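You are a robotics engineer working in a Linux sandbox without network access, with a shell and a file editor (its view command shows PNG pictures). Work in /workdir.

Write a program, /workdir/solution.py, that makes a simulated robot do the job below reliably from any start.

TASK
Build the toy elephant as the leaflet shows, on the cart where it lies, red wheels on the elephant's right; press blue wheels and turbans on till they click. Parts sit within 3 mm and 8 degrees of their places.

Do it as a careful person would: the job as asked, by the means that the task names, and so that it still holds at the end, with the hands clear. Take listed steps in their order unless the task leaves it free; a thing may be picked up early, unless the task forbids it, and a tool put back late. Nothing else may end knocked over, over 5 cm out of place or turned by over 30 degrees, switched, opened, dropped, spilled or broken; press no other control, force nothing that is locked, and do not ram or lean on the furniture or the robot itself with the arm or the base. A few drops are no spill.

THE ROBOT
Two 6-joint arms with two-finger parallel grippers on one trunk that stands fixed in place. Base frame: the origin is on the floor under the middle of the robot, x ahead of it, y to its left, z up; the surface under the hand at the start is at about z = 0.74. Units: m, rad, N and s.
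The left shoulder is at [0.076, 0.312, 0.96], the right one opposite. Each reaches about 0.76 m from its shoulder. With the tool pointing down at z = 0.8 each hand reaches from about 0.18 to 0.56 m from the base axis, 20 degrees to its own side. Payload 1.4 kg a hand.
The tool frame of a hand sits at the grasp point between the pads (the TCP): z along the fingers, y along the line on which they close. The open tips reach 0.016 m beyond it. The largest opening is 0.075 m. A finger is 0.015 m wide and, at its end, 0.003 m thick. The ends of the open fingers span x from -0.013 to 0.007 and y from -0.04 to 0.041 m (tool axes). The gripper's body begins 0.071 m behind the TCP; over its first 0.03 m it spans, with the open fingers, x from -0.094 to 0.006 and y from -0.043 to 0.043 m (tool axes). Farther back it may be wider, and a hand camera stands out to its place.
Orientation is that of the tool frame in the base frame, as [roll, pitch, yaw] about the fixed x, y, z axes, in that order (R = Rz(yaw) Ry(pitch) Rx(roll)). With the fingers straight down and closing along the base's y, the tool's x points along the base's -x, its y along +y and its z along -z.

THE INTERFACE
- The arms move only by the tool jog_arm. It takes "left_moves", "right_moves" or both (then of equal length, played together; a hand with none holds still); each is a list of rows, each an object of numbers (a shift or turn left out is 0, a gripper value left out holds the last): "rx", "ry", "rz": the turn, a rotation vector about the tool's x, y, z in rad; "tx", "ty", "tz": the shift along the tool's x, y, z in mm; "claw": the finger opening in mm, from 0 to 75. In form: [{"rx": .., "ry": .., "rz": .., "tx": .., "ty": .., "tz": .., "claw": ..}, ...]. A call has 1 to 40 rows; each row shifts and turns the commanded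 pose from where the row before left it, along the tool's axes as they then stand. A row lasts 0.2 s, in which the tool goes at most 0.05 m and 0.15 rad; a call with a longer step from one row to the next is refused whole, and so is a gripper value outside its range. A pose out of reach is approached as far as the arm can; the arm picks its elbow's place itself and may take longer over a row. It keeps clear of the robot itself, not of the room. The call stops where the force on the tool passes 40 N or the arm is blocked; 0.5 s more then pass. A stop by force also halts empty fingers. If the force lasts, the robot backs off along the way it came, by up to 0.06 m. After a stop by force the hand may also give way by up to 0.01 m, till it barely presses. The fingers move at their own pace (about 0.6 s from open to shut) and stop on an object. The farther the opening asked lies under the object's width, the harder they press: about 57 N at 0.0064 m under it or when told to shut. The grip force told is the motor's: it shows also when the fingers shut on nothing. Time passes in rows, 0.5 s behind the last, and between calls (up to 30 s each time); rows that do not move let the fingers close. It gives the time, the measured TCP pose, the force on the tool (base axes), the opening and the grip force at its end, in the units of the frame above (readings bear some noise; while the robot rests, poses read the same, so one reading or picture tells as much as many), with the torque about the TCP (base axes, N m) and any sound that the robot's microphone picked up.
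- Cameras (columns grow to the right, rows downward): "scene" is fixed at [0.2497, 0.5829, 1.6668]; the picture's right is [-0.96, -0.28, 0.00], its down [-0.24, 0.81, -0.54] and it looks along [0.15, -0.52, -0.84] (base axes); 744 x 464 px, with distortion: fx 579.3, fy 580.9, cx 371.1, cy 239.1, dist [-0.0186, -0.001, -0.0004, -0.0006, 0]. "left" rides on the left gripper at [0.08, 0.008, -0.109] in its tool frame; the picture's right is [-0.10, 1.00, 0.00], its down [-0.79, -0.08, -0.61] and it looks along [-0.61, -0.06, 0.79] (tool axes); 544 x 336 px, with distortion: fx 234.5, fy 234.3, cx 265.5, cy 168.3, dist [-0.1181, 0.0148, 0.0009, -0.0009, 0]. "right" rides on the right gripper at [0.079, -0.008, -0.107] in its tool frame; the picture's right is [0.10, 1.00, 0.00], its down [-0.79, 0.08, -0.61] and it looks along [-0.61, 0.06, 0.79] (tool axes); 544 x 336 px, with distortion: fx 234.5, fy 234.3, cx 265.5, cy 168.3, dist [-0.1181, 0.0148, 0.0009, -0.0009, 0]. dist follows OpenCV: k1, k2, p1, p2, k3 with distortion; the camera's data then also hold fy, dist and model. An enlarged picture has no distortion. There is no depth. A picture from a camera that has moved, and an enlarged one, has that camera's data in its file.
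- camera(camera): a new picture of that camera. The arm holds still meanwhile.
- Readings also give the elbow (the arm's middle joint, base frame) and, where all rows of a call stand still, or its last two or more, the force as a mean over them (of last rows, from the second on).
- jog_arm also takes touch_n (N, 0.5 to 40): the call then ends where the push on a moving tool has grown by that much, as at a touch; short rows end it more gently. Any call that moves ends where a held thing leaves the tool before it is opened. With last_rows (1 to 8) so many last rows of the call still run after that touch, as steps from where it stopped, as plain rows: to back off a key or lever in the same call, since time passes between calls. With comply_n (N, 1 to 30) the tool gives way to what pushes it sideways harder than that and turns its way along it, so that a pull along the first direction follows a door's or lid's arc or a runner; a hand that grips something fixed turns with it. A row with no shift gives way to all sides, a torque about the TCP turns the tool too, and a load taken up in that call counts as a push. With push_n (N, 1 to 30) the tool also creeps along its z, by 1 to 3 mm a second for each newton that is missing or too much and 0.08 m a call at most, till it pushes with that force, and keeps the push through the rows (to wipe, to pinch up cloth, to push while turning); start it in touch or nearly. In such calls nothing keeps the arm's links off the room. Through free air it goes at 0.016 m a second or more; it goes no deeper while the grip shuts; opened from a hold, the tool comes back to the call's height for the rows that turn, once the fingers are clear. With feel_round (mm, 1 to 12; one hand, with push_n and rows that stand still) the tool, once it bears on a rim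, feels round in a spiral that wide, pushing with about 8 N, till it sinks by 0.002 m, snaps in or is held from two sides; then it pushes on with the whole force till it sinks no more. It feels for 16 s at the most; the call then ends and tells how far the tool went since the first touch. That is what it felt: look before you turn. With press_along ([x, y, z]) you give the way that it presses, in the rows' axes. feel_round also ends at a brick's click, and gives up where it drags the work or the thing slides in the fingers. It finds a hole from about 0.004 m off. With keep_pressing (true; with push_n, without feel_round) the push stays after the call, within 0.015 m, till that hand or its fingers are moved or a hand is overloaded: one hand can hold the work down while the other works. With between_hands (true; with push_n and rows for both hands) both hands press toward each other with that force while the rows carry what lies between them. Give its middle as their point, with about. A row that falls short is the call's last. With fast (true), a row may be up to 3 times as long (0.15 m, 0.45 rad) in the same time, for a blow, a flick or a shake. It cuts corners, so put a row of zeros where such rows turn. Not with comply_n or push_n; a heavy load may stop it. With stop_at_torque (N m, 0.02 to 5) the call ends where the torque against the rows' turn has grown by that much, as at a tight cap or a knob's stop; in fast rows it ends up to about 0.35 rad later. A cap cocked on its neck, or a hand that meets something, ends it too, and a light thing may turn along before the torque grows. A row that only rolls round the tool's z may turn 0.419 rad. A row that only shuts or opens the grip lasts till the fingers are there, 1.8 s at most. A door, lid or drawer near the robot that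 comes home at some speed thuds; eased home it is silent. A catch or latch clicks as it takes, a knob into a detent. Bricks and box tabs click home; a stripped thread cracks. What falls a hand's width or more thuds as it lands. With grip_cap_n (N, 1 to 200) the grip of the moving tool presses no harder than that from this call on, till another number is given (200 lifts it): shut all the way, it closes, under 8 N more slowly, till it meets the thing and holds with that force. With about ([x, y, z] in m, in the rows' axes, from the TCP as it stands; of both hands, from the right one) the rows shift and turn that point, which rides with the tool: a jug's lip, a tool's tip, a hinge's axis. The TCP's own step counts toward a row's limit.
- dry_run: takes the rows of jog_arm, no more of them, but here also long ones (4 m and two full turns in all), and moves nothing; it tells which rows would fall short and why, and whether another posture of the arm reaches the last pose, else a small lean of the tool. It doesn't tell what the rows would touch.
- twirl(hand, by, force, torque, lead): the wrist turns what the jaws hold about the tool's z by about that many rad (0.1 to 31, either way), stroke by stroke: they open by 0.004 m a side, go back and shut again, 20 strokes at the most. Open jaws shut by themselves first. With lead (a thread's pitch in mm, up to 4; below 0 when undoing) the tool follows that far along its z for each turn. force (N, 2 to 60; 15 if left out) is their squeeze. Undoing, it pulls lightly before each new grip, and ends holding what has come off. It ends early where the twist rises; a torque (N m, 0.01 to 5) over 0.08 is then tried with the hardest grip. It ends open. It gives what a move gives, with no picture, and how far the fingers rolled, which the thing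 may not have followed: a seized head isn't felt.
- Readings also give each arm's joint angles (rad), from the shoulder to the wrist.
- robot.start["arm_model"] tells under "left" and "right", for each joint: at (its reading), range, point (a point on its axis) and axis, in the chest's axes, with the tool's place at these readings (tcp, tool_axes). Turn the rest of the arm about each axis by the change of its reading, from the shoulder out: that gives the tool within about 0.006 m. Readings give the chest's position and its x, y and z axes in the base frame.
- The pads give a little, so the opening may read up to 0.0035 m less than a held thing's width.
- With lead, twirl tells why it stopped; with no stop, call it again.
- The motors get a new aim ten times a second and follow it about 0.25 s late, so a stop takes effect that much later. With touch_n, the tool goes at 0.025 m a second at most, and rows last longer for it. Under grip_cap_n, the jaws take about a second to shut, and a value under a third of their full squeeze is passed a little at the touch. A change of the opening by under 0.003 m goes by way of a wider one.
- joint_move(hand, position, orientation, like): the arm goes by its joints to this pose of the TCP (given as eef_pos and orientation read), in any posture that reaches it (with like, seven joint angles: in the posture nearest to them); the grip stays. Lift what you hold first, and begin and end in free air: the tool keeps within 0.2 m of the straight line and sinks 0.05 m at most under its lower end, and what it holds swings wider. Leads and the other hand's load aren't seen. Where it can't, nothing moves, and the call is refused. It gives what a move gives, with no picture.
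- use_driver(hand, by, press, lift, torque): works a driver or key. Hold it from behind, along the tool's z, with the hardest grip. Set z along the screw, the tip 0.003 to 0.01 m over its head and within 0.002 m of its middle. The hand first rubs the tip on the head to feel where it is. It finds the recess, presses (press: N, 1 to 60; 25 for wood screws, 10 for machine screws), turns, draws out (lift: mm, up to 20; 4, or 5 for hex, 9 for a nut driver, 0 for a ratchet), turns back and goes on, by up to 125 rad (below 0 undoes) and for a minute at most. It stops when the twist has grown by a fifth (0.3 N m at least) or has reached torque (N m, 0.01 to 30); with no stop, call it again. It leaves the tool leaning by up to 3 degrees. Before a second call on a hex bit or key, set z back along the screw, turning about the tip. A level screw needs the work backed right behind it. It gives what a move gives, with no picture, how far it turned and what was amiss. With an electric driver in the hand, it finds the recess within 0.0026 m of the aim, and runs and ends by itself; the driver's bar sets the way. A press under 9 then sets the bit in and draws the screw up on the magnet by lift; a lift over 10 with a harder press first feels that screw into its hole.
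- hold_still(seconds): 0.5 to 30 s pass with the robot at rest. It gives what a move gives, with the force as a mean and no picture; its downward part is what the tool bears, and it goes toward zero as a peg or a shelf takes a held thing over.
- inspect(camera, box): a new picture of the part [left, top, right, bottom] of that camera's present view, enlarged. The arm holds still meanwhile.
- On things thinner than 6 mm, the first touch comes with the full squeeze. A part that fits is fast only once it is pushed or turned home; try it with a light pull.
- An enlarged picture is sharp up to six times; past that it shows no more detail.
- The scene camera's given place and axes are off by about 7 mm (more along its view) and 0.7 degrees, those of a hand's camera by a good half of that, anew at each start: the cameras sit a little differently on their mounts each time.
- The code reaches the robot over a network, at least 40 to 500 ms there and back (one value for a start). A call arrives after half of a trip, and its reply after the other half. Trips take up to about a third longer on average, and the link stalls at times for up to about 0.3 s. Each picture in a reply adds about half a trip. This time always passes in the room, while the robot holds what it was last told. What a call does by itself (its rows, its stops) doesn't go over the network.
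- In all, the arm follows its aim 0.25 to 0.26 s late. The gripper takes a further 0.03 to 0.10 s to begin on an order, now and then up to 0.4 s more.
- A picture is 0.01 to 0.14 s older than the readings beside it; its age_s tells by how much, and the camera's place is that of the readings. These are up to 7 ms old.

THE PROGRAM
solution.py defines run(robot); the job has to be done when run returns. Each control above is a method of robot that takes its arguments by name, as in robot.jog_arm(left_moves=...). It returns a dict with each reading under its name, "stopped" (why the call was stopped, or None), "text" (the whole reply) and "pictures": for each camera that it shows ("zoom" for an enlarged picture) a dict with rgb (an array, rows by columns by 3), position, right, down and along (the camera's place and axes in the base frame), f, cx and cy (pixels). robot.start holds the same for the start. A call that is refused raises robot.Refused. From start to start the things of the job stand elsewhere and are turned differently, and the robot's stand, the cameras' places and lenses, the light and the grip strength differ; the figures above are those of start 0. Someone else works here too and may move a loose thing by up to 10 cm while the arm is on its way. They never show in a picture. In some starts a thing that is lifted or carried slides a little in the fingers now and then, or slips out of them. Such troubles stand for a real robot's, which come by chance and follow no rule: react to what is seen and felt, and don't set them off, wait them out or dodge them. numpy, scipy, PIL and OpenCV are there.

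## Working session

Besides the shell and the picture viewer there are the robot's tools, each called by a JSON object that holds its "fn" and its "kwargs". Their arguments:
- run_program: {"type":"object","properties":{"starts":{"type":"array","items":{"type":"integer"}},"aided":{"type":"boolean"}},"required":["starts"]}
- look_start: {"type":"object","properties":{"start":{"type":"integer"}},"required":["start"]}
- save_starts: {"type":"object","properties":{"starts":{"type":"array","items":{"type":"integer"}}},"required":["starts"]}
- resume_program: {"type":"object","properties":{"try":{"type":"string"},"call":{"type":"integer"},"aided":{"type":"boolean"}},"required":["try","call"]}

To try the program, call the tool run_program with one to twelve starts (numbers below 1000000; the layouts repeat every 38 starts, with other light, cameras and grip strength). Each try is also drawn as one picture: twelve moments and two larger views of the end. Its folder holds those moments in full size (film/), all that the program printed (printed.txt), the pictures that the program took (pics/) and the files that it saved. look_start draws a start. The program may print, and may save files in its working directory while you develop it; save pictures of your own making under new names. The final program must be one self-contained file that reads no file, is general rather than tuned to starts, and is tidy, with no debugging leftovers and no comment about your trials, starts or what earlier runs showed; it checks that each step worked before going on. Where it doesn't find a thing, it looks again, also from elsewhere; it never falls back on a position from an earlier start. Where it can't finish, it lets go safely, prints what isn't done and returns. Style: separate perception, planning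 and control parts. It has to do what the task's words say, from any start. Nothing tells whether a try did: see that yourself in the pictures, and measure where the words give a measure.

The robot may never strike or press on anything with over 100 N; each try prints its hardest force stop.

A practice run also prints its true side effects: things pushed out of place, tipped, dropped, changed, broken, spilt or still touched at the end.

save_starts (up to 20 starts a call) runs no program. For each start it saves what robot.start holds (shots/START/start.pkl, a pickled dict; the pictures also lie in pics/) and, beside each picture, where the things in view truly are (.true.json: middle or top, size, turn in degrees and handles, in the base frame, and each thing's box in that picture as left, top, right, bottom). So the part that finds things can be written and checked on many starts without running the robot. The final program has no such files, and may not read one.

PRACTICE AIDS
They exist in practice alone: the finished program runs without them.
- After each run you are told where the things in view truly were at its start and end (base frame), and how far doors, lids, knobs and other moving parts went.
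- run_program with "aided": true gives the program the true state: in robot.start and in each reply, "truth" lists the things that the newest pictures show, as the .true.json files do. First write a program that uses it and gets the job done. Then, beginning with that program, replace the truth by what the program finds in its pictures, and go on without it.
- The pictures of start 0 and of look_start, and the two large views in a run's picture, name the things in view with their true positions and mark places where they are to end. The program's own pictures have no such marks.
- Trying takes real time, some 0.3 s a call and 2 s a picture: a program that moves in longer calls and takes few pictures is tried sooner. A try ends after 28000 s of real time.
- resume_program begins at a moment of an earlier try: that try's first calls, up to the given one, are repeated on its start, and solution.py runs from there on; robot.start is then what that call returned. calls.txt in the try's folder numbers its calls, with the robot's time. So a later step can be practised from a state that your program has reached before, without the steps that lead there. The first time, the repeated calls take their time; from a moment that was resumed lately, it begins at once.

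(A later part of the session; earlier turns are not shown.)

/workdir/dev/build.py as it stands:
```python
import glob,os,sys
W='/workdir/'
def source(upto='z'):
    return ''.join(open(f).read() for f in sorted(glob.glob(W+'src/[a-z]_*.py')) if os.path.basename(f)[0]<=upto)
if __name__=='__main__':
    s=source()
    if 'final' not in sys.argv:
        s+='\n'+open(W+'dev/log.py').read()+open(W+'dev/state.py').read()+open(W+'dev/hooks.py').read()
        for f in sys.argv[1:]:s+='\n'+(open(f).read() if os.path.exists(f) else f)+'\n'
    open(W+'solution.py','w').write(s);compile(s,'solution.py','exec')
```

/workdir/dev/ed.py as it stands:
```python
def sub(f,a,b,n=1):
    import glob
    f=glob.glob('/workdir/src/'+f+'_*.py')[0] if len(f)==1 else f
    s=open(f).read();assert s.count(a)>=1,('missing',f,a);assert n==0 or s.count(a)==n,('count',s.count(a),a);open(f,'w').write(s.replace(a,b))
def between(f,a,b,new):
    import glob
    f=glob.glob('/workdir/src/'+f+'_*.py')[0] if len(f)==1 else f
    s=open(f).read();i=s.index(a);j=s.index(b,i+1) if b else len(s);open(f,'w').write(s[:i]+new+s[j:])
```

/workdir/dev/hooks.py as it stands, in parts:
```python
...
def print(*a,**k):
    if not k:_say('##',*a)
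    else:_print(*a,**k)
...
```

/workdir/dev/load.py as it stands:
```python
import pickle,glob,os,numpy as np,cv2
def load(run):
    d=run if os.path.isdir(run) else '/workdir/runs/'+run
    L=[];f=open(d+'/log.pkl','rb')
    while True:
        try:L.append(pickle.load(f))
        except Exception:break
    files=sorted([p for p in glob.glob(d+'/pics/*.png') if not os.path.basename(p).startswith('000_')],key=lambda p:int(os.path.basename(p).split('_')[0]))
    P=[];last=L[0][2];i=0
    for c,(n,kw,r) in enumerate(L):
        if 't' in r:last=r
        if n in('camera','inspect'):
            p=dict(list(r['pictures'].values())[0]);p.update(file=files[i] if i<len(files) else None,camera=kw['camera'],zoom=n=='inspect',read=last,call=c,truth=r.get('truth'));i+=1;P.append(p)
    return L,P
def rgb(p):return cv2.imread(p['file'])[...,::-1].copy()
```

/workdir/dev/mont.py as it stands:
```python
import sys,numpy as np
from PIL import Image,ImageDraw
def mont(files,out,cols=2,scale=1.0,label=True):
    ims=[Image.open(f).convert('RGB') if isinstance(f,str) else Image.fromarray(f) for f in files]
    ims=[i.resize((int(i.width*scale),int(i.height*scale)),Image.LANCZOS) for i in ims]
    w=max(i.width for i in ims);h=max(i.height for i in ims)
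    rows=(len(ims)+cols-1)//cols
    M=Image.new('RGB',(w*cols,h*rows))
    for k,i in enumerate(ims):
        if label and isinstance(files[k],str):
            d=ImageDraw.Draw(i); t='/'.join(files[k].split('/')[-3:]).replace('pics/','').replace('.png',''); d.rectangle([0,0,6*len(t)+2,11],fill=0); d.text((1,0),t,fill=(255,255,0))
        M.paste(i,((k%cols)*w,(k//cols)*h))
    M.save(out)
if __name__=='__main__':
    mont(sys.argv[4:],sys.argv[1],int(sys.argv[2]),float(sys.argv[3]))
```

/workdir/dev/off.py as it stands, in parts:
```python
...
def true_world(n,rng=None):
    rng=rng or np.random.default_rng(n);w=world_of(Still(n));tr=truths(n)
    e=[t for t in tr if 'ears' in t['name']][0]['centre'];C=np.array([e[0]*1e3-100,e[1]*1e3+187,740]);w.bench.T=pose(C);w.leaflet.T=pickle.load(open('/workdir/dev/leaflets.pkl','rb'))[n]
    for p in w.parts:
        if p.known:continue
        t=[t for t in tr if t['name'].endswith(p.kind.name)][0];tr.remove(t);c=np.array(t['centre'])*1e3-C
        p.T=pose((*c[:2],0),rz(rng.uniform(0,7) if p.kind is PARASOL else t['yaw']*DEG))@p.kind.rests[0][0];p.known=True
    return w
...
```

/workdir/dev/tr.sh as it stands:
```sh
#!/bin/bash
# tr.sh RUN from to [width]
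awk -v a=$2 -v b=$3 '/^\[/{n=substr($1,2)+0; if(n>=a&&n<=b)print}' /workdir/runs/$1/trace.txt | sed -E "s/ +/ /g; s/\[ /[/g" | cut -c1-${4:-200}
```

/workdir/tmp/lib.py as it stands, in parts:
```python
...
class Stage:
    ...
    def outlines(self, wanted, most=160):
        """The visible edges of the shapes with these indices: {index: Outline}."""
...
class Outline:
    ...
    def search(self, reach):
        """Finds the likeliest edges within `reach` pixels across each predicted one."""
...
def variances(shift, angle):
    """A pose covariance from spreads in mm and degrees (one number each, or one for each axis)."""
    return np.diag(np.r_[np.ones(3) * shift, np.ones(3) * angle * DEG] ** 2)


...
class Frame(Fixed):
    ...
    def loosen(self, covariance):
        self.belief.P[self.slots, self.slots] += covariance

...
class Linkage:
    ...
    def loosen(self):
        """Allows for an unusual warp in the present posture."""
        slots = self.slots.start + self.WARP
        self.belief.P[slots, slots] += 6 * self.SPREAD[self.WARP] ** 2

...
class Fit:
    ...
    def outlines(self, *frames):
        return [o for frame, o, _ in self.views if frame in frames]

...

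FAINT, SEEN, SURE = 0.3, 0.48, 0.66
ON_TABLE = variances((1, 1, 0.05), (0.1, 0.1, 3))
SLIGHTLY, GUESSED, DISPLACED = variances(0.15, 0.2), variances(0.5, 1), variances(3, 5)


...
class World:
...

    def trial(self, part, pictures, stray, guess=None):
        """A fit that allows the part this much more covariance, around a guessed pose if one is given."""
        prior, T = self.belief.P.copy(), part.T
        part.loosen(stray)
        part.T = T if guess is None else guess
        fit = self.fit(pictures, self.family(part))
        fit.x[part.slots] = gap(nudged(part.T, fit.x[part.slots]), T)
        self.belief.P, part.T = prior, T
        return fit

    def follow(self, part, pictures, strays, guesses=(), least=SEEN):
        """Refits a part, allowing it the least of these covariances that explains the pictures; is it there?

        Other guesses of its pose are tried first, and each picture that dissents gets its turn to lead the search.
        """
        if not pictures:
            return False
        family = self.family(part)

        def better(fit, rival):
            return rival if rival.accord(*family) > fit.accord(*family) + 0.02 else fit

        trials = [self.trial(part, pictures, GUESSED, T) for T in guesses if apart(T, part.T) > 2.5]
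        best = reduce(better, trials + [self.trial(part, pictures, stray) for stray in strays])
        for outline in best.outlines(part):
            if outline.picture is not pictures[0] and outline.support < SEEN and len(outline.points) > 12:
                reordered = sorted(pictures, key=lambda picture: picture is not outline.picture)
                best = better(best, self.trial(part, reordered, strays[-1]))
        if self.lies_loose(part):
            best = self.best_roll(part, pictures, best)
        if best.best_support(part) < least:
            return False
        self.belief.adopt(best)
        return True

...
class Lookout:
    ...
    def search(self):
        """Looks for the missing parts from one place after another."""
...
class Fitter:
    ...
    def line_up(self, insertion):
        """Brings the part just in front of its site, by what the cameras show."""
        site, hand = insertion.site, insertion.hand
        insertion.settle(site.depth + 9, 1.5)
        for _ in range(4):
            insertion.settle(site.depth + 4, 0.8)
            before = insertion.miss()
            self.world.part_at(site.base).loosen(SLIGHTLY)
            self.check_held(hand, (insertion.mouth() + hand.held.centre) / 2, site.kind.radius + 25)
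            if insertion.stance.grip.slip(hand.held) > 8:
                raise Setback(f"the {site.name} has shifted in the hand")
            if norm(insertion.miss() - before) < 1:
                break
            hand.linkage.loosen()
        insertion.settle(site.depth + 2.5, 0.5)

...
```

```bash
cd /workdir && ls runs; grep -H "take.*askew" runs/*/trace.txt | cut -c1-200; for r in $(grep -l "take ears.*askew" runs/02[56]*/trace.txt); do echo == $r; grep -A7 "take ears.*askew" $r | grep -v "follow -> axle" | sed -E "s/ +/ /g" | cut -c1-190 | head -30; done
```

```text
025_start0
025_start1
025_start10
025_start13
025_start16
025_start17
025_start19
025_start2
025_start4
025_start5
025_start8
025_start9
026_start11
026_start12
026_start14
026_start15
026_start18
026_start3
026_start43
026_start47
026_start51
026_start57
026_start6
026_start7
029_start14
029_start39
029_start40
029_start42
029_start46
029_start48
029_start54
029_start55
029_start57
029_start6
029_start81
029_start89
runs/025_start17/trace.txt:[353] take ears <right c3.6 z[0.16, 0.65, -0.75] x[ 0.1 -0.8 -0.6] at[ 628.8 -149.5  783.5] o25 askew>
runs/025_start4/trace.txt:[362] take ears <right c4.2 z[0.14, 0.77, -0.63] x[ 0.2 -0.6 -0.8] at[635.2 -92.8 788. ] o25 askew>
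runs/025_start5/trace.txt:[407] take saddle <left c3.0 z[0.04, 0.17, -0.98] x[-0.2 -1.  -0.2] at[236.8 416.9 779.8] o57 askew>
runs/026_start12/trace.txt:[446] take seat <right c1.7 z[-0.25, 0.43, -0.86] x[ 0.4 -0.7 -0.5] at[250.5  78.2 762.3] o52 askew>
runs/026_start14/trace.txt:[370] take ears <right c5.9 z[0.2, 0.77, -0.61] x[ 0.2 -0.6 -0.7] at[ 637.  -144.1  790.5] o25 askew>
runs/026_start14/trace.txt:[406] take ears <right c2.6 z[0.2, 0.74, -0.64] x[ 0.3 -0.7 -0.7] at[ 634.3 -153.2  784.3] o25 askew>
runs/026_start43/trace.txt:[407] take saddle <left c2.4 z[0.07, 0.15, -0.99] x[-0.4 -0.9 -0.2] at[232.4 418.3 782.9] o57 askew>
runs/029_start14/trace.txt:[341] take ears <right c5.7 z[0.27, 0.73, -0.63] x[-0.1 -0.6 -0.8] at[ 628.9 -141.4  790.4] o39 askew>
runs/029_start14/trace.txt:[377] take ears <right c5.7 z[0.27, 0.73, -0.63] x[-0.1 -0.6 -0.8] at[ 628.7 -139.4  790.7] o39 askew>
runs/029_start14/trace.txt:[407] take ears <right c7.1 z[0.27, 0.73, -0.63] x[-0.1 -0.6 -0.8] at[ 627.6 -150.   777.8] o39 askew>
runs/029_start39/trace.txt:[282] take ears <right c2.3 z[0.09, 0.77, -0.64] x[-0.  -0.6 -0.8] at[579.2 -99.5 782.5] o25 askew>
runs/029_start42/trace.txt:[363] take ears <right c4.3 z[0.18, 0.85, -0.49] x[-0.  -0.5 -0.9] at[631.  -85.9 787. ] o25 askew>
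runs/029_start55/trace.txt:[318] take ears <right c4.3 z[0.18, 0.75, -0.63] x[-0.  -0.6 -0.8] at[ 625.7 -147.7  782.3] o25 askew>
runs/029_start81/trace.txt:[426] take saddle <left c3.0 z[0.05, 0.17, -0.98] x[-0.2 -1.  -0.2] at[232.2 416.6 780.5] o57 askew>
== runs/025_start17/trace.txt
[353] take ears <right c3.6 z[0.16, 0.65, -0.75] x[ 0.1 -0.8 -0.6] at[ 628.8 -149.5 783.5] o25 askew>
[359] follow -> ears True r0.73x68 l0.82x83 s0.89x35 r0.72x56 / r0.76x65 l0.82x82 s0.87x35 r0.75x53 err[-4.3 -2. 1.4] sd[0.13, 0.19, 0.08]
[367] follow -> ears True r0.71x41 l0.83x81 s0.89x24 / r0.70x41 l0.82x82 s0.90x24 err[-4.2 -2.1 1.4] sd[0.14, 0.22, 0.08]
[377] follow -> ears True r0.46x40 l0.17x76 s0.21x38 / r0.61x38 l0.78x84 s0.79x35 err[-4.9 -1. 1.9] sd[0.14, 0.39, 0.22] inhand[ 5.4 -0. 66.6][-0.732, 0.004, -0.681] w6.1
[377] bring <ears 4.2 to ears>
[378] route -> right [ 0. 0. 12.] [-0. -0. -0.]
[382] follow -> ears True r0.62x40 s0.75x138 / r0.74x40 s0.75x134 err[-5.1 -0.8 2.7] sd[0.16, 0.25, 0.27] inhand[ 5.5 0.6 66. ][-0.734, 0.006, -0.679] w6.1
[382] insert <right c0.5 z[-0.0, 0.73, -0.68] x[-0. -0.7 -0.7] at[478.7 33.8 890.1] o25> ears
== runs/025_start4/trace.txt
[362] take ears <right c4.2 z[0.14, 0.77, -0.63] x[ 0.2 -0.6 -0.8] at[635.2 -92.8 788. ] o25 askew>
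[367] follow -> ears True r0.78x52 l0.85x73 r0.76x33 / r0.77x53 l0.83x72 r0.74x38 err[ 3.2 -2.6 0.8] sd[0.14, 0.32, 0.08]
[372] follow -> ears True r0.69x34 l0.83x71 / r0.73x34 l0.84x70 err[ 3.1 -2.5 0.8] sd[0.17, 0.38, 0.08]
[379] follow -> ears True r0.60x38 l0.39x79 / r0.76x72 l0.75x72 err[ 2.4 -0.7 1.7] sd[0.15, 0.54, 0.23] inhand[17.7 0.4 61.4][-0.765, 0.005, -0.644] w6.3
[379] bring <ears 5.3 to ears>
[383] follow -> ears True r0.67x40 s0.71x36 / r0.79x57 s0.63x52 err[3.6 0.1 1.1] sd[0.14, 0.43, 0.29] inhand[18.4 0.3 60.9][-0.769, 0.005, -0.639] w6.3
[383] insert <right c0.6 z[0.0, 0.76, -0.65] x[-0. -0.6 -0.8] at[487.1 92.6 893.2] o25> ears
[384] view -> left True [-184.2 0.4 119.5]
== runs/026_start14/trace.txt
[370] take ears <right c5.9 z[0.2, 0.77, -0.61] x[ 0.2 -0.6 -0.7] at[ 637. -144.1 790.5] o25 askew>
[376] follow -> ears True r0.75x56 l0.82x89 s0.66x27 r0.79x49 / r0.77x54 l0.82x89 s0.70x26 r0.79x47 err[ 6.2 -0.8 1.3] sd[0.13, 0.17, 0.06]
[387] follow -> ears True r0.73x32 l0.81x81 / r0.77x33 l0.80x80 err[ 6.1 -0.9 1.3] sd[0.23, 0.29, 0.06]
[393] ## Setback at the ears: the ears is stuck
[397] route -> right [ 0. 0. 18.] [-0. -0. -0.]
[400] view -> left True [-134.9 -112.8 177.5]
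--
[406] take ears <right c2.6 z[0.2, 0.74, -0.64] x[ 0.3 -0.7 -0.7] at[ 634.3 -153.2 784.3] o25 askew>
[411] follow -> ears True r0.12x47 s0.47x36 r0.24x45 / r0.35x54 s0.12x22 r0.54x47 / s0.21x30 r0.21x60 r0.32x53 err[ 9.9 -5.5 5.3] sd[0.38, 2.84, 0.25]
[411] ## Setback at the ears: the ears isn't where it was
[417] view -> left True [-133.2 -112.4 176.8]
[418] inspect -> front axle 0.17 [-0.3 -0.2 -0.4] [-0.1 0. -0. ]
```

```bash
cd /workdir/dev && cat > t56.py <<'E'
from off import *
for n in range(20):
    w=true_world(n);print(n,w.bench.T[:2,3],end=' | ')
E
python t56.py
```

```text
0 [433.  80.] | 1 [483. 130.] | 2 [433.  80.] | 3 [433.  80.] | 4 [533. 130.] | 5 [433.  30.] | 6 [433.  80.] | 7 [483. -20.] | 8 [383. 130.] | 9 [383.  80.] | 10 [383. 180.] | 11 [433.  80.] | 12 [433.  30.] | 13 [483.  80.] | 14 [533.  80.] | 15 [433. 180.] | 16 [383. 130.] | 17 [533.  80.] | 18 [433. -20.] | 19 [433.  80.] | 
```

```bash
cd /workdir/dev && cat calls.py | head -30; python calls.py 026_start14 right 384 396 ears | cut -c1-220; echo; python calls.py 029_start14 right 355 363 ears | cut -c1-220; echo;  python calls.py 029_start14 right 386 392 ears | cut -c1-220; echo; python calls.py 029_start14 right 419 429 ears | cut -c1-220
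```

```text
from load import *
import sys
np.set_printoptions(precision=1,suppress=True,linewidth=200)
L,P=load(sys.argv[1]);h=sys.argv[2]
for c in range(int(sys.argv[3]),int(sys.argv[4])+1):
    n,kw,r=L[c]
    if n=='jog_arm' and h+'_moves' in kw:
        rows=kw[h+'_moves']
        print(c,len(rows),np.array([sum(x.get(k,0) for x in rows) for k in('tx','ty','tz')]),np.array(r[h+'_eef_pos'])*1e3,np.degrees(r[h+'_joint angles'] if h+'_joint angles' in r else r[h+'_joints'])[[0,1,3,4,5,6]],r[h+'_contact_force'],r[h+'_gripper_width'],[ (t['centre'],t.get('yaw'),t.get('tilt')) for t in r.get('truth') or [] if len(sys.argv)>5 and sys.argv[5] in t['name']])
384 1 [-0.7  1.2  0. ] [ 633.3 -141.9  789.2] [  6.3  68.1  50.7  37.9  42.3 -79.2] [2.5, 0.5, -1.0] 0.0248 [([0.633, -0.107, 0.77], -90.0, 0)]
385 1 [1.6 1.2 0.9] [ 631.2 -141.9  786.2] [  6.4  68.1  51.4  37.5  42.3 -79.2] [1.2, 0.0, -0.5] 0.0248 [([0.633, -0.107, 0.77], -90.0, 0)]
388 2 [0 0 0] [ 626.6 -141.8  785. ] [  6.3  67.8  52.1  37.5  41.9 -77.2] [9.3, 0.0, 0.0] 0.008 [([0.629, -0.107, 0.771], -90.0, 10)]
389 9 [-21.5  -3.  -17.4] [ 626.  -142.9  786.9] [  6.4  67.3  52.4  37.7  42.6 -76.1] [6.2, 2.1, -5.0] 0.0073 [([0.629, -0.107, 0.772], -90.0, 11)]
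390 6 [-13.7  -3.9 -11. ] [ 625.3 -143.1  789.6] [  6.8  67.4  50.9  40.1  44.2 -76.9] [8.6, 2.9, -8.9] 0.0066 [([0.628, -0.107, 0.773], -90.0, 13)]
391 7 [-14.2  -4.9 -13.3] [ 624.1 -142.7  793.3] [  7.   67.8  48.4  43.5  45.1 -78. ] [8.0, 3.9, -10.9] 0.0063 [([0.628, -0.107, 0.775], -90.0, 14)]
392 3 [44.2 17.5 37.2] [ 623.2 -142.1  792.1] [  7.1  67.9  48.5  43.5  45.2 -78.1] [-1.6, 0.0, 0.2] 0.0063 [([0.627, -0.107, 0.776], -90.0, 14)]
393 2 [0 0 0] [ 623.  -142.2  792.6] [  7.1  68.   48.3  43.8  45.2 -78.2] [-2.7, 0.6, 0.0] 0.0245 [([0.632, -0.108, 0.771], -90.0, 2)]
394 2 [0.1 1.3 0.7] [ 621.7 -140.9  790.7] [  7.3  67.8  48.9  43.4  45.2 -78.2] [7.2, 0.1, -0.2] 0.0245 [([0.631, -0.108, 0.771], -90.0, 4)]
395 2 [0 0 0] [ 621.7 -142.3  790.4] [  7.1  67.9  48.9  43.6  45.2 -78.2] [-0.8, 0.2, -0.7] 0.0294 [([0.632, -0.108, 0.771], -90.0, 2)]
396 7 [-18.6   5.5 -17.9] [ 613.7 -143.3  813. ] [  7.2  63.3  52.6  44.4  45.2 -78.2] [5.5, 0.5, -0.9] 0.0294 [([0.633, -0.109, 0.771], -90.0, 0)]

355 1 [-1.6 -1.7  0.2] [ 625.7 -140.   787.4] [  7.2  64.8  57.4  29.5  46.5 -56.6] [1.6, 0.2, 0.6] 0.0388 [([0.633, -0.107, 0.77], -90.0, 0)]
356 1 [ 0.1  2.1 -1.4] [ 623.5 -141.1  786.7] [  7.1  64.8  57.4  30.1  46.5 -56.6] [6.1, 0.0, -1.2] 0.0388 [([0.633, -0.107, 0.77], -90.0, 0)]
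359 2 [0 0 0] [ 627.8 -142.4  786. ] [  7.   64.7  58.1  28.2  46.7 -56.7] [4.8, 0.2, -0.6] 0.0123 [([0.631, -0.107, 0.771], -90.0, 6)]
360 9 [-23.4  -9.2 -18.7] [ 626.1 -141.7  800.7] [  7.2  62.9  58.   30.4  47.2 -57.1] [1.3, -0.8, -2.5] 0.0115 [([0.63, -0.105, 0.775], -91.0, 9)]
361 6 [-13.6  -1.3 -11.9] [ 629.3 -140.5  829.7] [  7.1  61.2  54.9  34.5  46.6 -56.7] [-0.3, -0.7, -0.1] 0.0 [([0.633, -0.105, 0.771], -90.0, 0)]
362 2 [0. 0. 0.] [ 629.3 -140.5  829.9] [  7.1  61.2  54.9  34.5  46.6 -56.7] [0.3, -0.1, 0.4] 0.0 [([0.633, -0.105, 0.77], -90.0, 0)]
363 2 [0 0 0] [ 629.2 -140.4  830.5] [  7.1  61.2  54.7  34.7  46.6 -56.7] [0.4, -0.1, -0.1] 0.0388 [([0.633, -0.105, 0.77], -90.0, 0)]

386 1 [ 1.1  1.4 -1. ] [ 624.7 -136.9  787.2] [  7.5  65.4  56.1  30.8  46.4 -56.7] [-0.5, 0.2, 0.7] 0.0388 [([0.633, -0.105, 0.77], -90.0, 0)]
388 1 [ 0.7 -0.1 -1.1] [ 623.3 -137.2  786. ] [  7.5  65.3  56.5  30.7  46.4 -56.7] [1.5, -0.7, 0.8] 0.0388 [([0.633, -0.105, 0.77], -90.0, 0)]
389 1 [ 0.1 -1.4  0. ] [ 623.5 -137.7  785.9] [  7.4  65.3  56.5  30.7  46.4 -56.7] [-0.1, -0.2, -0.6] 0.0388 [([0.633, -0.105, 0.77], -90.0, 0)]
390 2 [0 0 0] [ 627.3 -138.7  788.7] [  7.3  65.4  55.9  30.6  46.5 -57.1] [-1.7, -0.3, -1.1] 0.0119 [([0.631, -0.105, 0.771], -90.0, 6)]
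391 9 [-27.2  -7.1 -20.7] [ 627.8 -137.6  813.5] [  7.5  62.7  55.6  33.   46.7 -57.1] [2.2, -0.2, 0.3] 0.0 [([0.633, -0.107, 0.77], -90.0, 0)]
392 2 [0. 0. 0.] [ 627.9 -137.8  813.5] [  7.5  62.7  55.5  33.   46.7 -57.1] [0.2, -0.1, -0.1] 0.0 [([0.633, -0.107, 0.77], -90.0, 0)]

419 1 [1.2 0.3 0.5] [ 622.5 -148.2  773.5] [  6.4  65.8  58.4  28.7  46.1 -57.5] [1.1, -0.3, -0.2] 0.0388 [([0.633, -0.107, 0.77], -90.0, 0)]
421 1 [-0.2 -1.7 -2.3] [ 622.6 -149.1  773.9] [  6.3  65.8  58.3  29.   46.1 -57.6] [1.4, 0.1, 0.0] 0.0388 [([0.633, -0.107, 0.77], -90.0, 0)]
422 1 [0.8 0.  0.5] [ 622.5 -149.2  773.6] [  6.3  65.8  58.3  29.   46.1 -57.6] [0.2, 0.7, -0.1] 0.0388 [([0.633, -0.107, 0.77], -90.0, 0)]
423 2 [0 0 0] [ 627.6 -150.4  775.3] [  6.2  65.8  58.3  27.8  46.4 -57.9] [2.6, -0.2, -0.1] 0.0101 [([0.631, -0.106, 0.771], -90.0, 7)]
424 9 [-26.6  -8.8 -19. ] [ 626.8 -151.4  786.8] [  6.3  64.7  57.3  30.8  47.2 -59.2] [7.9, 1.5, -5.1] 0.0101 [([0.63, -0.105, 0.774], -91.0, 9)]
425 6 [-14.   -1.1 -11.7] [ 617.7 -147.7  811.9] [  6.2  62.4  56.1  36.   45.  -57.7] [-1.6, 0.4, -0.2] 0.0066 [([0.627, -0.105, 0.789], -104.0, 21)]
426 2 [0 0 0] [ 617.7 -147.7  812. ] [  6.2  62.4  56.   36.   45.  -57.7] [-3.0, -0.6, -0.2] 0.0066 [([0.627, -0.105, 0.79], -104.0, 21)]
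428 17 [-206.2  164.9   35.4] [484.3  34.2 939.1] [ 30.9  45.7  55.1  52.7  55.3 -46.4] [7.6, 3.8, 1.2] 0.0063 [([0.486, 0.077, 0.909], -93.0, 27)]
```

```bash
cd /workdir && cp -r src tmp/src_029 && cat src/e_belief.py && cat dev/t43.py dev/snap.py
```

```text
# ======================================================================
# Perception: one Gaussian belief over cameras, arms and parts
# ======================================================================

def variances(shift, angle):
    """A pose covariance from spreads in mm and degrees (one number each, or one for each axis)."""
    return np.diag(np.r_[np.ones(3) * shift, np.ones(3) * angle * DEG] ** 2)


def both_turned(R):
    M = np.zeros((6, 6))
    M[:3, :3] = M[3:, 3:] = R
    return M


class Fixed:
    """Something whose pose in its parent is known."""

    def __init__(self, T, parent=None, shape=None):
        self.T, self.parent, self.shape = T, parent, shape

    def locate(self, x):
        """The pose in the base frame for the correction x, and its derivative."""
        return self.mounted(self.T, x)[:2]

    def mounted(self, T, x):
        if self.parent is None:
            return T, np.zeros((6, len(x))), np.eye(3)
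        above, J = self.parent.locate(x)
        T = above @ T
        return T, carry(T[:3, 3] - above[:3, 3]) @ J, above[:3, :3]

    @property
    def pose(self):
        return self.T if self.parent is None else self.parent.pose @ self.T


class Frame(Fixed):
    """Something whose pose in its parent is being estimated."""

    def __init__(self, belief, T, covariance, parent=None, shape=None):
        super().__init__(T, parent, shape)
        self.belief, self.slots = belief, belief.enrol(self, covariance)

    def put(self, T, covariance, parent):
        self.T, self.parent = T, parent
        self.belief.reset(self.slots, covariance)

    def hand_to(self, parent, covariance):
        """Makes it ride on another frame from where it is now."""
        self.put(inv(parent.pose) @ self.pose, covariance, parent)

    def loosen(self, covariance):
        self.belief.P[self.slots, self.slots] += covariance

    def locate(self, x):
        T, J, axes = self.mounted(nudged(self.T, x[self.slots]), x)
        J[:, self.slots] = both_turned(axes)
        return T, J

    def accept(self, x):
        self.T = nudged(self.T, x[self.slots])


class Linkage:
    """The end of an arm: where its joints are read to be, corrected by the errors being estimated.

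    These are, six numbers each: the joints' offsets, the pose of the arm's base, the joints' give under load,
    their warp, which changes from one posture to another, and their play, which changes with every move.
    """

    LIKELY = np.r_[np.zeros(9), np.array([0, -0.85, 0, 0, 0.04, 0.03, 0.3, 0.4, 0]) * DEG, np.zeros(12)]
    SPREAD = np.r_[np.array([0.6, 0.6, 0.7, 2.3, 1.6, 2.5]) * DEG, 9, 3, 3,
                   np.array([0.25, 0.35, 0.1, 0, 0.02, 0.08, 0.15, 0.2, 0,
                             0.02, 0.03, 0.04, 0.1, 0.1, 0.1, 0.06, 0.03, 0.04, 0.07, 0.07, 0.07]) * DEG]
    WARP, PLAY = np.arange(18, 24), np.arange(24, 30)
    BACKLASH = np.array([0.11, 0.02, 0, 0.02, 0.03, 0.04]) * DEG
    DROOP = np.array([0, 0, 0, 0.08, 0.1, 0]) * DEG

    def __init__(self, belief, kinematics):
        self.belief, self.kinematics = belief, kinematics
        self.errors, self.slots = self.LIKELY.copy(), belief.enrol(self, np.diag(self.SPREAD ** 2))
        self.q, self.load, self.slack, self.memo = np.zeros(6), np.zeros(6), np.zeros(6), None

    def read(self, q, sense):
        """Takes new joint readings; `sense` tells which way each joint last turned."""
        change = np.abs(q - self.q).max() / DEG
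        self.fade(self.WARP, np.exp(-(change / 25) ** 2))
        self.fade(self.PLAY, np.exp(-change))
        self.q, self.load, self.slack, self.memo = q, self.kinematics.gravity(q), -self.BACKLASH * sense, None

    def fade(self, which, kept):
        slots, P = self.slots.start + which, self.belief.P
        self.errors[which] *= kept
        P[slots] *= kept
        P[:, slots] *= kept
        P[slots, slots] += (1 - kept ** 2) * self.SPREAD[which] ** 2

    def loosen(self):
        """Allows for an unusual warp in the present posture."""
        slots = self.slots.start + self.WARP
        self.belief.P[slots, slots] += 6 * self.SPREAD[self.WARP] ** 2

    def base(self, errors):
        return shifted(turn(errors[9:12], self.kinematics.base), errors[6:9])

    def bend(self, errors, load):
        return errors[:6] + errors[12:18] * load + errors[self.WARP] + errors[self.PLAY] + self.DROOP * np.tanh(load / 0.05)

    def evaluate(self, errors):
        if self.memo is None or not np.array_equal(self.memo[0], errors):
            q, base = self.q + self.slack + self.bend(errors, self.load), self.base(errors)
            T, J = base @ self.kinematics.forward(q), both_turned(base[:3, :3]) @ self.kinematics.jacobian(q)
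            self.memo = errors.copy(), T, np.hstack([J, carry(T[:3, 3] - self.kinematics.base), J * self.load, J, J])
        return self.memo[1:]

    def locate(self, x):
        J = np.zeros((6, len(x)))
        T, J[:, self.slots] = self.evaluate(self.errors + x[self.slots])
        return T, J

    def accept(self, x):
        self.errors = self.errors + x[self.slots]

    @property
    def pose(self):
        return self.evaluate(self.errors)[0]


class Belief:
    """An iterated Kalman filter whose measurements are the edges of known shapes in pictures."""

    def __init__(self):
        self.P, self.members = np.zeros((0, 0)), []

    def enrol(self, member, covariance):
        slots = slice(len(self.P), len(self.P) + len(covariance))
        self.members.append(member)
        self.P = np.pad(self.P, (0, len(covariance)))
        self.reset(slots, covariance)
        return slots

    def reset(self, slots, covariance):
        self.P[slots], self.P[:, slots] = 0, 0
        self.P[slots, slots] = covariance

    def between(self, frame, other, x=None):
        """Both poses, and how `frame` moves as seen from `other` (in base axes) with the correction."""
        x = np.zeros(len(self.P)) if x is None else x
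        (T, J), (eye, eye_J) = frame.locate(x), other.locate(x)
        return T, eye, J - carry(T[:3, 3] - eye[:3, 3]) @ eye_J

    def doubt(self, frame, other):
        J = self.between(frame, other)[2]
        return J @ self.P @ J.T

    def solve(self, x, factors):
        """The best correction and its covariance, given (derivative, information, gradient) triples at x."""
        H = sum(J.T @ info @ J for J, info, _ in factors)
        b = sum(J.T @ pull for J, _, pull in factors) + H @ x
        used = np.flatnonzero(H.any(0))
        gain = self.P[:, used] @ np.linalg.inv(np.eye(len(used)) + H[np.ix_(used, used)] @ self.P[np.ix_(used, used)])
        P = self.P - gain @ H[used] @ self.P
        return gain @ b[used], (P + P.T) / 2

    def predict(self, pictures, present, wanted, x):
        """(frame, outline, derivative) for each of the wanted frames that each picture should show."""
        placed = [(frame.shape, frame.locate(x)[0]) for frame in present]
        indices = [present.index(frame) for frame in wanted]
        views = []
        for picture in pictures:
            for i, outline in Stage(picture, picture.mount.locate(x)[0], placed).outlines(indices).items():
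                views.append((present[i], outline, self.between(present[i], picture.mount, x)[2]))
        return views

    def roughly(self, picture, present, group, x, P):
        """A factor from a coarse search for a group of frames that move as one, or None if not called for."""
        views = self.predict([picture], present, group, x)
        if not views:
            return None
        _, main, J = max(views, key=lambda view: len(view[1].points))
        if main.doubt(J @ P @ J.T) < max(2.5, 1.2 * main.scale):
            return None
        pivot = main.T[:3, 3]
        step, score = best_nudge([o for _, o, _ in views], pivot, J @ P @ J.T)
        slopes = np.vstack([o.jacobian @ carry(o.T[:3, 3] - pivot) / (1.5 + 0.5 * o.scale) for _, o, _ in views])
        info = 6 * slopes.T @ slopes / len(slopes)
        return (J, info, info @ (step + J @ x)) if score > 0.12 else None

    def fit(self, pictures, present, wanted, searches=()):
        """Fits the pictures without changing the belief; `searches` lists (picture, frames) for coarse searches."""
        x, P, hints, views = np.zeros(len(self.P)), self.P, [], []
        for picture, group in searches:
            hint = self.roughly(picture, present, group, x, P)
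            if hint is not None:
                hints.append(hint)
                x, P = self.solve(0 * x, hints)
        for _ in range(4):
            views = self.predict(pictures, present, wanted, x)
            if not views:
                return Fit(0 * x, self.P.copy(), views)
            start, widths = x, [min(o.doubt(J @ P @ J.T), 10) + o.noise for _, o, J in views]
            for (_, o, _), width in zip(views, widths):
                o.search(3 * width + 2)
            for shrink in (1.5, 1, 0.7, 0.45, 0.3, 0.2, 0.1):
                x, P = self.solve(x, [(J, *o.evidence(J @ (x - start), shrink * width))
                                      for (_, o, J), width in zip(views, widths)])
            moved = np.outer(x - start, x - start)
            if max(o.doubt(J @ moved @ J.T) / (1 + 0.5 * o.scale) for _, o, J in views) < 1.5:
                break
            P = P + 0.1 * moved
        sound = [(J, *o.evidence(J @ (x - start), 0)) for _, o, J in views if o.support > 0.38]
        return Fit(*self.solve(x, sound), views) if sound else Fit(0 * x, self.P.copy(), views)

    def adopt(self, fit):
        self.P = fit.P
        for member in self.members:
            member.accept(fit.x)


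class Fit:
    def __init__(self, x, P, views):
        self.x, self.P, self.views = x, P, views

    def outlines(self, *frames):
        return [o for frame, o, _ in self.views if frame in frames]

    def count(self, *frames):
        return sum(len(o.points) for o in self.outlines(*frames))

    def tally(self, frame):
        """The number and the share of the frame's edge points that the pictures bear out, faint or clear."""
        borne_out = sum(o.weights.sum() for o in self.outlines(frame))
        return borne_out, borne_out / max(self.count(frame), 1)

    def support(self, *frames):
        """The share of these frames' predicted edges that the pictures bear out."""
        return sum(o.support * len(o.points) for o in self.outlines(*frames)) / max(self.count(*frames), 1)

    def accord(self, *frames):
        """Like the support, but each picture has its say, and one that dissents weighs heavily."""
        says = [(len(o.points) / (len(o.points) + 30), o.support) for o in self.outlines(*frames)]
        return sum(say * np.sqrt(support) for say, support in says) / max(sum(say for say, _ in says), 0.01)

    def best_support(self, frame):
        """The support in the one picture that bears the frame out best."""
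        return max((o.support / (1 + 5 / len(o.points)) for o in self.outlines(frame)), default=0)
from snap import *
np.set_printoptions(precision=1,suppress=True,linewidth=200)
F=[];_f=World.fit
def f2(s,*a):F.append(_f(s,*a));return F[-1]
World.fit=f2
_TN={'axle':'axle','wheel':'blue wheel','elephant':'wooden elephant'}
def err(p,truth):
    c=[np.array(t['centre'])*1e3 for t in truth if 'centre' in t and t['name'].endswith(_TN.get(p.kind.name,p.kind.name))]
    return min((p.centre-x for x in c),key=norm) if c else ''
ims=[];R={}
for a in sys.argv[1:]:
    run,c,*g=a.split(":");r=R[run]=R.get(run) or Replay(run)
    G=[r.at(int(k))[0].T for k in g];p,pics,st=r.at(int(c));F.clear();ok=r.w.follow(p,pics,st,G)
    print(a,p.kind.name,ok,' / '.join(' '.join(f'{o.picture.mount.name[0]}{o.support:.2f}x{len(o.points)}' for o in f.outlines(p))+f' ={f.accord(*r.w.family(p)):.2f}' for f in F),err(p,r.d['truth']),'cart',err(r.w.cart,r.d['truth']),p.T[:3,3])
    ims+=sheet(r.w,pics[:2],None,2,False)
grid(ims[:8],2,372,600)
from off import *
import gzip
exec(open('/workdir/dev/state.py').read())
class Replay:
    def __init__(s,run):
        s.dir='/workdir/runs/'+run;L,P=load(run);s.P={p['call']:p for p in P};s.L=L
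        s.start=dict(L[0][2]);s.start['pictures']={k:dict(v,rgb=cv2.imread(f'{s.dir}/pics/000_{k}.png')[...,::-1]) for k,v in s.start['pictures'].items()}
        s.w=World(s);s.calls=sorted(int(f[-7:-3]) for f in glob.glob(s.dir+'/snap/s*'))
    def pic(s,c):
        p=s.P[c];return Picture(dict(p,rgb=rgb(p)),s.w.scene if p['camera']=='scene' else s.w.hands[p['camera']].camera)
    def at(s,c,kind='s'):
        d=pickle.load(gzip.open(f'{s.dir}/snap/{kind}{c:04d}.gz'));set_state(s.w,d['world']);s.d=d
        if kind=='s':return s.w.belief.members[d['part']],[s.pic(k) for k in d['calls']],d['strays']
def sheet(w,pics,part=None,sc=1,raw=False):
    views=w.belief.predict(pics,w.present(),[part] if part else w.things(),np.zeros(len(w.belief.P)))
    for f,o,J in views:o.search(3);o.evidence(np.zeros(6),0)
    return [im for p in pics for im in ([overlay(p,[],sc)] if raw else [])+[overlay(p,views,sc)]]
def grid(ims,cols,h=336,w=544):
    ims=[cv2.resize(i,(w,h),interpolation=cv2.INTER_AREA) for i in ims]
    while len(ims)%cols:ims.append(0*ims[0])
    save('/workdir/tmp/v.png',np.vstack([np.hstack(ims[i:i+cols]) for i in range(0,len(ims),cols)]))
def pose_at(r,c):
    """belief of the last snapshot before c, arms as read at c"""
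    r.at(max(k for k in r.calls if k<=c));w=r.w
    rep=next(r.L[j][2] for j in range(c,0,-1) if 'left_eef_pos' in r.L[j][2])
    for h in w.hands.values():h.read(h.kinematics.inverse(tool_reading(rep,h.name)),np.zeros(6),1e3*rep[h.name+'_gripper_width'])
    return w
```

```bash
cd /workdir && dev/tr.sh 029_start89 316 372 210; cd dev; python t43.py 029_start89:333 029_start89:339
```

```text
[317] follow -> parasol True r0.88x68 s0.85x160 / r0.86x69 s0.87x160 err[-7. -2. 0.5] sd[0.14, 0.17, 0.18] inhand[20.3 0. -10.9][-0.769, -0.002, 0.639] w6.8
[317] bring <parasol 0.0 to [300.5 -91.5 808.9]>
[320] follow -> parasol True r0.89x67 s0.73x121 / r0.89x69 s0.74x121 err[-6.6 -1.9 0.7] sd[0.14, 0.22, 0.22] inhand[20.4 0.1 -10.9][-0.771, -0.0, 0.636] w6.8
[320] set_down <right c0.0 z[0.01, -0.01, -1.0] x[-0.5 0.9 -0. ] at[310.8 -109.2 798.3] o26> .
[327] follow -> parasol True r0.92x115 s0.84x155 / r0.93x115 s0.85x155 err[-6.1 -1.9 0.7] sd[0.15, 0.18, 0.07]
[327] ADVANCE rear blue wheel t=568 real=787 cpu=151
[328] next_carry rear blue wheel <left c1.7 z[0.42, -0.53, -0.73] x[-0.6 0.4 -0.7] at[548.2 133.5 775.1] o0> .
[328] next_carry -> <wheel 11.6 to [441.8 -72.2 768. ]>
[328] take wheel <right c1.0 z[0.75, -0.19, -0.64] x[-0.6 0.1 -0.8] at[533.9 -39.4 758.3] o65>
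[333] follow -> wheel True r0.14x160 s0.88x139 r0.53x160 / r0.17x160 s0.88x137 r0.51x160 err[-6.4 -2.5 0.7] sd[0.13, 0.14, 0.07]
[339] follow -> wheel False r0.26x160 / r0.28x160 err[-6.4 -2.5 0.7] sd[0.13, 0.14, 0.07]
[339] ## Setback at the rear blue wheel: the wheel isn't where it was
[344] follow -> axle True s0.93x160 / s0.93x160 err[-6.5 -1.1 1.2] sd[0.15, 0.47, 0.48]
[344] inspect -> front axle 0.12 [0.1 0.1 0.2] [0.3 0. 0.4]
[345] follow -> axle True s0.91x160 / s0.91x160 err[-6.6 -2.3 1.1] sd[0.24, 0.46, 0.5]
[345] inspect -> rear axle 0.46 [0.2 1.4 0.4] [0.3 -0. -0.4]
[345] ADVANCE rear blue wheel t=603 real=837 cpu=164
[347] follow -> turban True s0.89x146 / s0.91x146 err[-6.9 -1.4 0.8] sd[0.14, 0.24, 0.12]
[348] follow -> wheel False s0.00x160 / s0.00x160 err[-42.3 -112. 1.2] sd[1.0, 1.0, 0.05]
[349] view -> right True [-119.8 101.9 158.1]
[352] follow -> wheel False r0.00x160 s0.00x160 r0.00x135 / r0.00x160 s0.00x160 r0.00x135 / s0.00x160 r0.00x160 r0.00x135 / r0.00x135 r0.00x160 s0.00x160 err[-42.3 -112. 1.2] sd[1.0, 1.0, 0.05]
[354] follow -> wheel False r0.00x160 s0.00x160 / r0.00x160 s0.00x160 / s0.00x160 r0.00x160 err[-106.3 -33.2 22.1] sd[1.0, 1.0, 0.05]
[355] view -> right True [-122.5 101.7 157.9]
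[358] follow -> wheel False r0.00x160 s0.00x160 r0.00x130 / r0.00x160 s0.00x160 r0.00x130 / s0.00x160 r0.00x160 r0.00x130 / r0.00x130 r0.00x160 s0.00x160 err[-106.3 -33.2 22.1] sd[1.0, 1.0, 0.05]
[360] find -> wheel True scene [-6.4 -2.2 0.8] [541.6 -41.2 746.8] up1.00
[360] next_carry rear blue wheel <left c1.7 z[0.42, -0.53, -0.73] x[-0.6 0.4 -0.7] at[548.1 133.4 775. ] o0> .
[360] next_carry -> <wheel 11.5 to [441.6 -72.3 768.1]>
[360] take wheel <right c1.0 z[0.74, -0.2, -0.64] x[-0.6 0.2 -0.8] at[533.8 -39.1 758.5] o65>
[365] follow -> wheel True r0.59x160 s0.85x115 r0.53x160 / r0.62x160 s0.86x111 r0.54x160 err[-6.5 -2.5 0.8] sd[0.14, 0.12, 0.08]
[370] follow -> wheel False r0.28x160 / r0.28x160 err[-6.5 -2.5 0.8] sd[0.14, 0.12, 0.08]
[370] ## Setback at the rear blue wheel: the wheel isn't where it was
029_start89:333 wheel True r0.14x160 s0.88x139 r0.53x160 =0.68 / r0.17x160 s0.88x137 r0.51x160 =0.69 [-6.4 -2.5  0.7] cart [-6.7 -2.4  0.6] [  65.  -118.9    6.4]
029_start89:339 wheel False r0.26x160 =0.51 / r0.28x160 =0.52 [-6.4 -2.5  0.7] cart [-6.7 -2.4  0.6] [  65.  -118.9    6.4]
```

View /workdir/tmp/v.png

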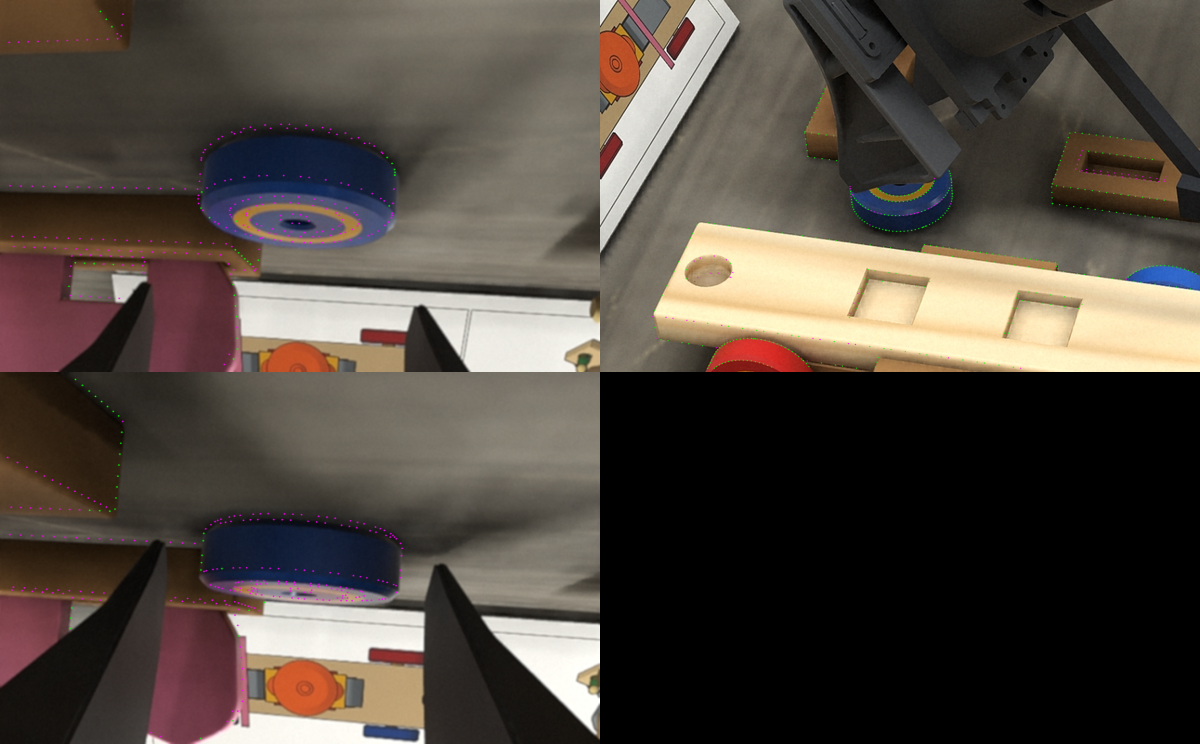

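```bash
cd /workdir && cat > tmp/e.py <<'E'
from ed import *
sub('e','''    def loosen(self):
        """Allows for an unusual warp in the present posture."""
        slots = self.slots.start + self.WARP
        self.belief.P[slots, slots] += 6 * self.SPREAD[self.WARP] ** 2
''','''    def loosen(self, times):
        """Allows for so many times the usual warp in the present posture."""
        slots = self.slots.start + self.WARP
        self.belief.P[slots, slots] += (times * self.SPREAD[self.WARP]) ** 2
''')
sub('j','hand.linkage.loosen()','hand.linkage.loosen(2.5)')
sub('f','''    def trial(self, part, pictures, stray, guess=None):
        """A fit that allows the part this much more covariance, around a guessed pose if one is given."""
        prior, T = self.belief.P.copy(), part.T
        part.loosen(stray)
''','''    def trial(self, part, pictures, stray, guess=None, warp=0):
        """A fit that allows the part more covariance, around a guessed pose if one is given, and the arms more warp."""
        prior, T = self.belief.P.copy(), part.T
        part.loosen(stray)
        for hand in self.hands.values():
            hand.linkage.loosen(warp)
''')
sub('f','''        Other guesses of its pose are tried first, and each picture that dissents gets its turn to lead the search.
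''','''        Other guesses of its pose are tried first. Each picture that dissents gets its turn to lead the search,
        and if one still does, the arms may be bent more than usual.
''')
sub('f','''        for outline in best.outlines(part):
            if outline.picture is not pictures[0] and outline.support < SEEN and len(outline.points) > 12:
                reordered = sorted(pictures, key=lambda picture: picture is not outline.picture)
                best = better(best, self.trial(part, reordered, strays[-1]))
''','''        for leader in best.dissenters(part):
            if leader is not pictures[0]:
                best = better(best, self.trial(part, sorted(pictures, key=lambda picture: picture is not leader), strays[-1]))
        if best.dissenters(part):
            best = better(best, self.trial(part, pictures, strays[0], warp=6))
''')
sub('e','''    def best_support(self, frame):''','''    def dissenters(self, frame):
        return [o.picture for o in self.outlines(frame) if o.support < SEEN and len(o.points) > 12]

    def best_support(self, frame):''')
sub('f','FAINT, SEEN, SURE = 0.3, 0.48, 0.66\n','')
sub('e','def variances(shift, angle):','FAINT, SEEN, SURE = 0.3, 0.48, 0.66\n\n\ndef variances(shift, angle):')
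E
PYTHONPATH=dev python tmp/e.py && cd dev && python t43.py 029_start89:333 029_start89:339 029_start89:365 029_start89:370 029_start89:224
```

```text
029_start89:333 wheel True r0.14x160 s0.88x139 r0.53x160 =0.68 / r0.17x160 s0.88x137 r0.51x160 =0.69 / r0.11x160 s0.88x138 r0.53x160 =0.66 [-6.4 -2.5  0.7] cart [-6.7 -2.4  0.6] [  65.  -118.9    6.4]
029_start89:339 wheel False r0.26x160 =0.51 / r0.28x160 =0.52 / r0.28x160 =0.53 [-6.4 -2.5  0.7] cart [-6.7 -2.4  0.6] [  65.  -118.9    6.4]
029_start89:365 wheel True r0.59x160 s0.85x115 r0.53x160 =0.80 / r0.62x160 s0.86x111 r0.54x160 =0.81 [-6.5 -2.5  0.8] cart [-6.7 -2.5  0.6] [  64.9 -118.9    6.5]
029_start89:370 wheel False r0.28x160 =0.53 / r0.28x160 =0.53 / r0.28x160 =0.53 [-6.5 -2.5  0.8] cart [-6.7 -2.5  0.6] [  64.9 -118.9    6.5]
029_start89:224 wheel False r0.00x160 l0.00x67 =0.03 / r0.00x160 l0.00x70 =0.03 / l0.00x70 r0.00x160 =0.03 / r0.00x160 l0.00x69 =0.03 [ 6.8 52.6 22.9] cart [-7.2 -3.   0.7] [-5.2  0.1 14.8]
```

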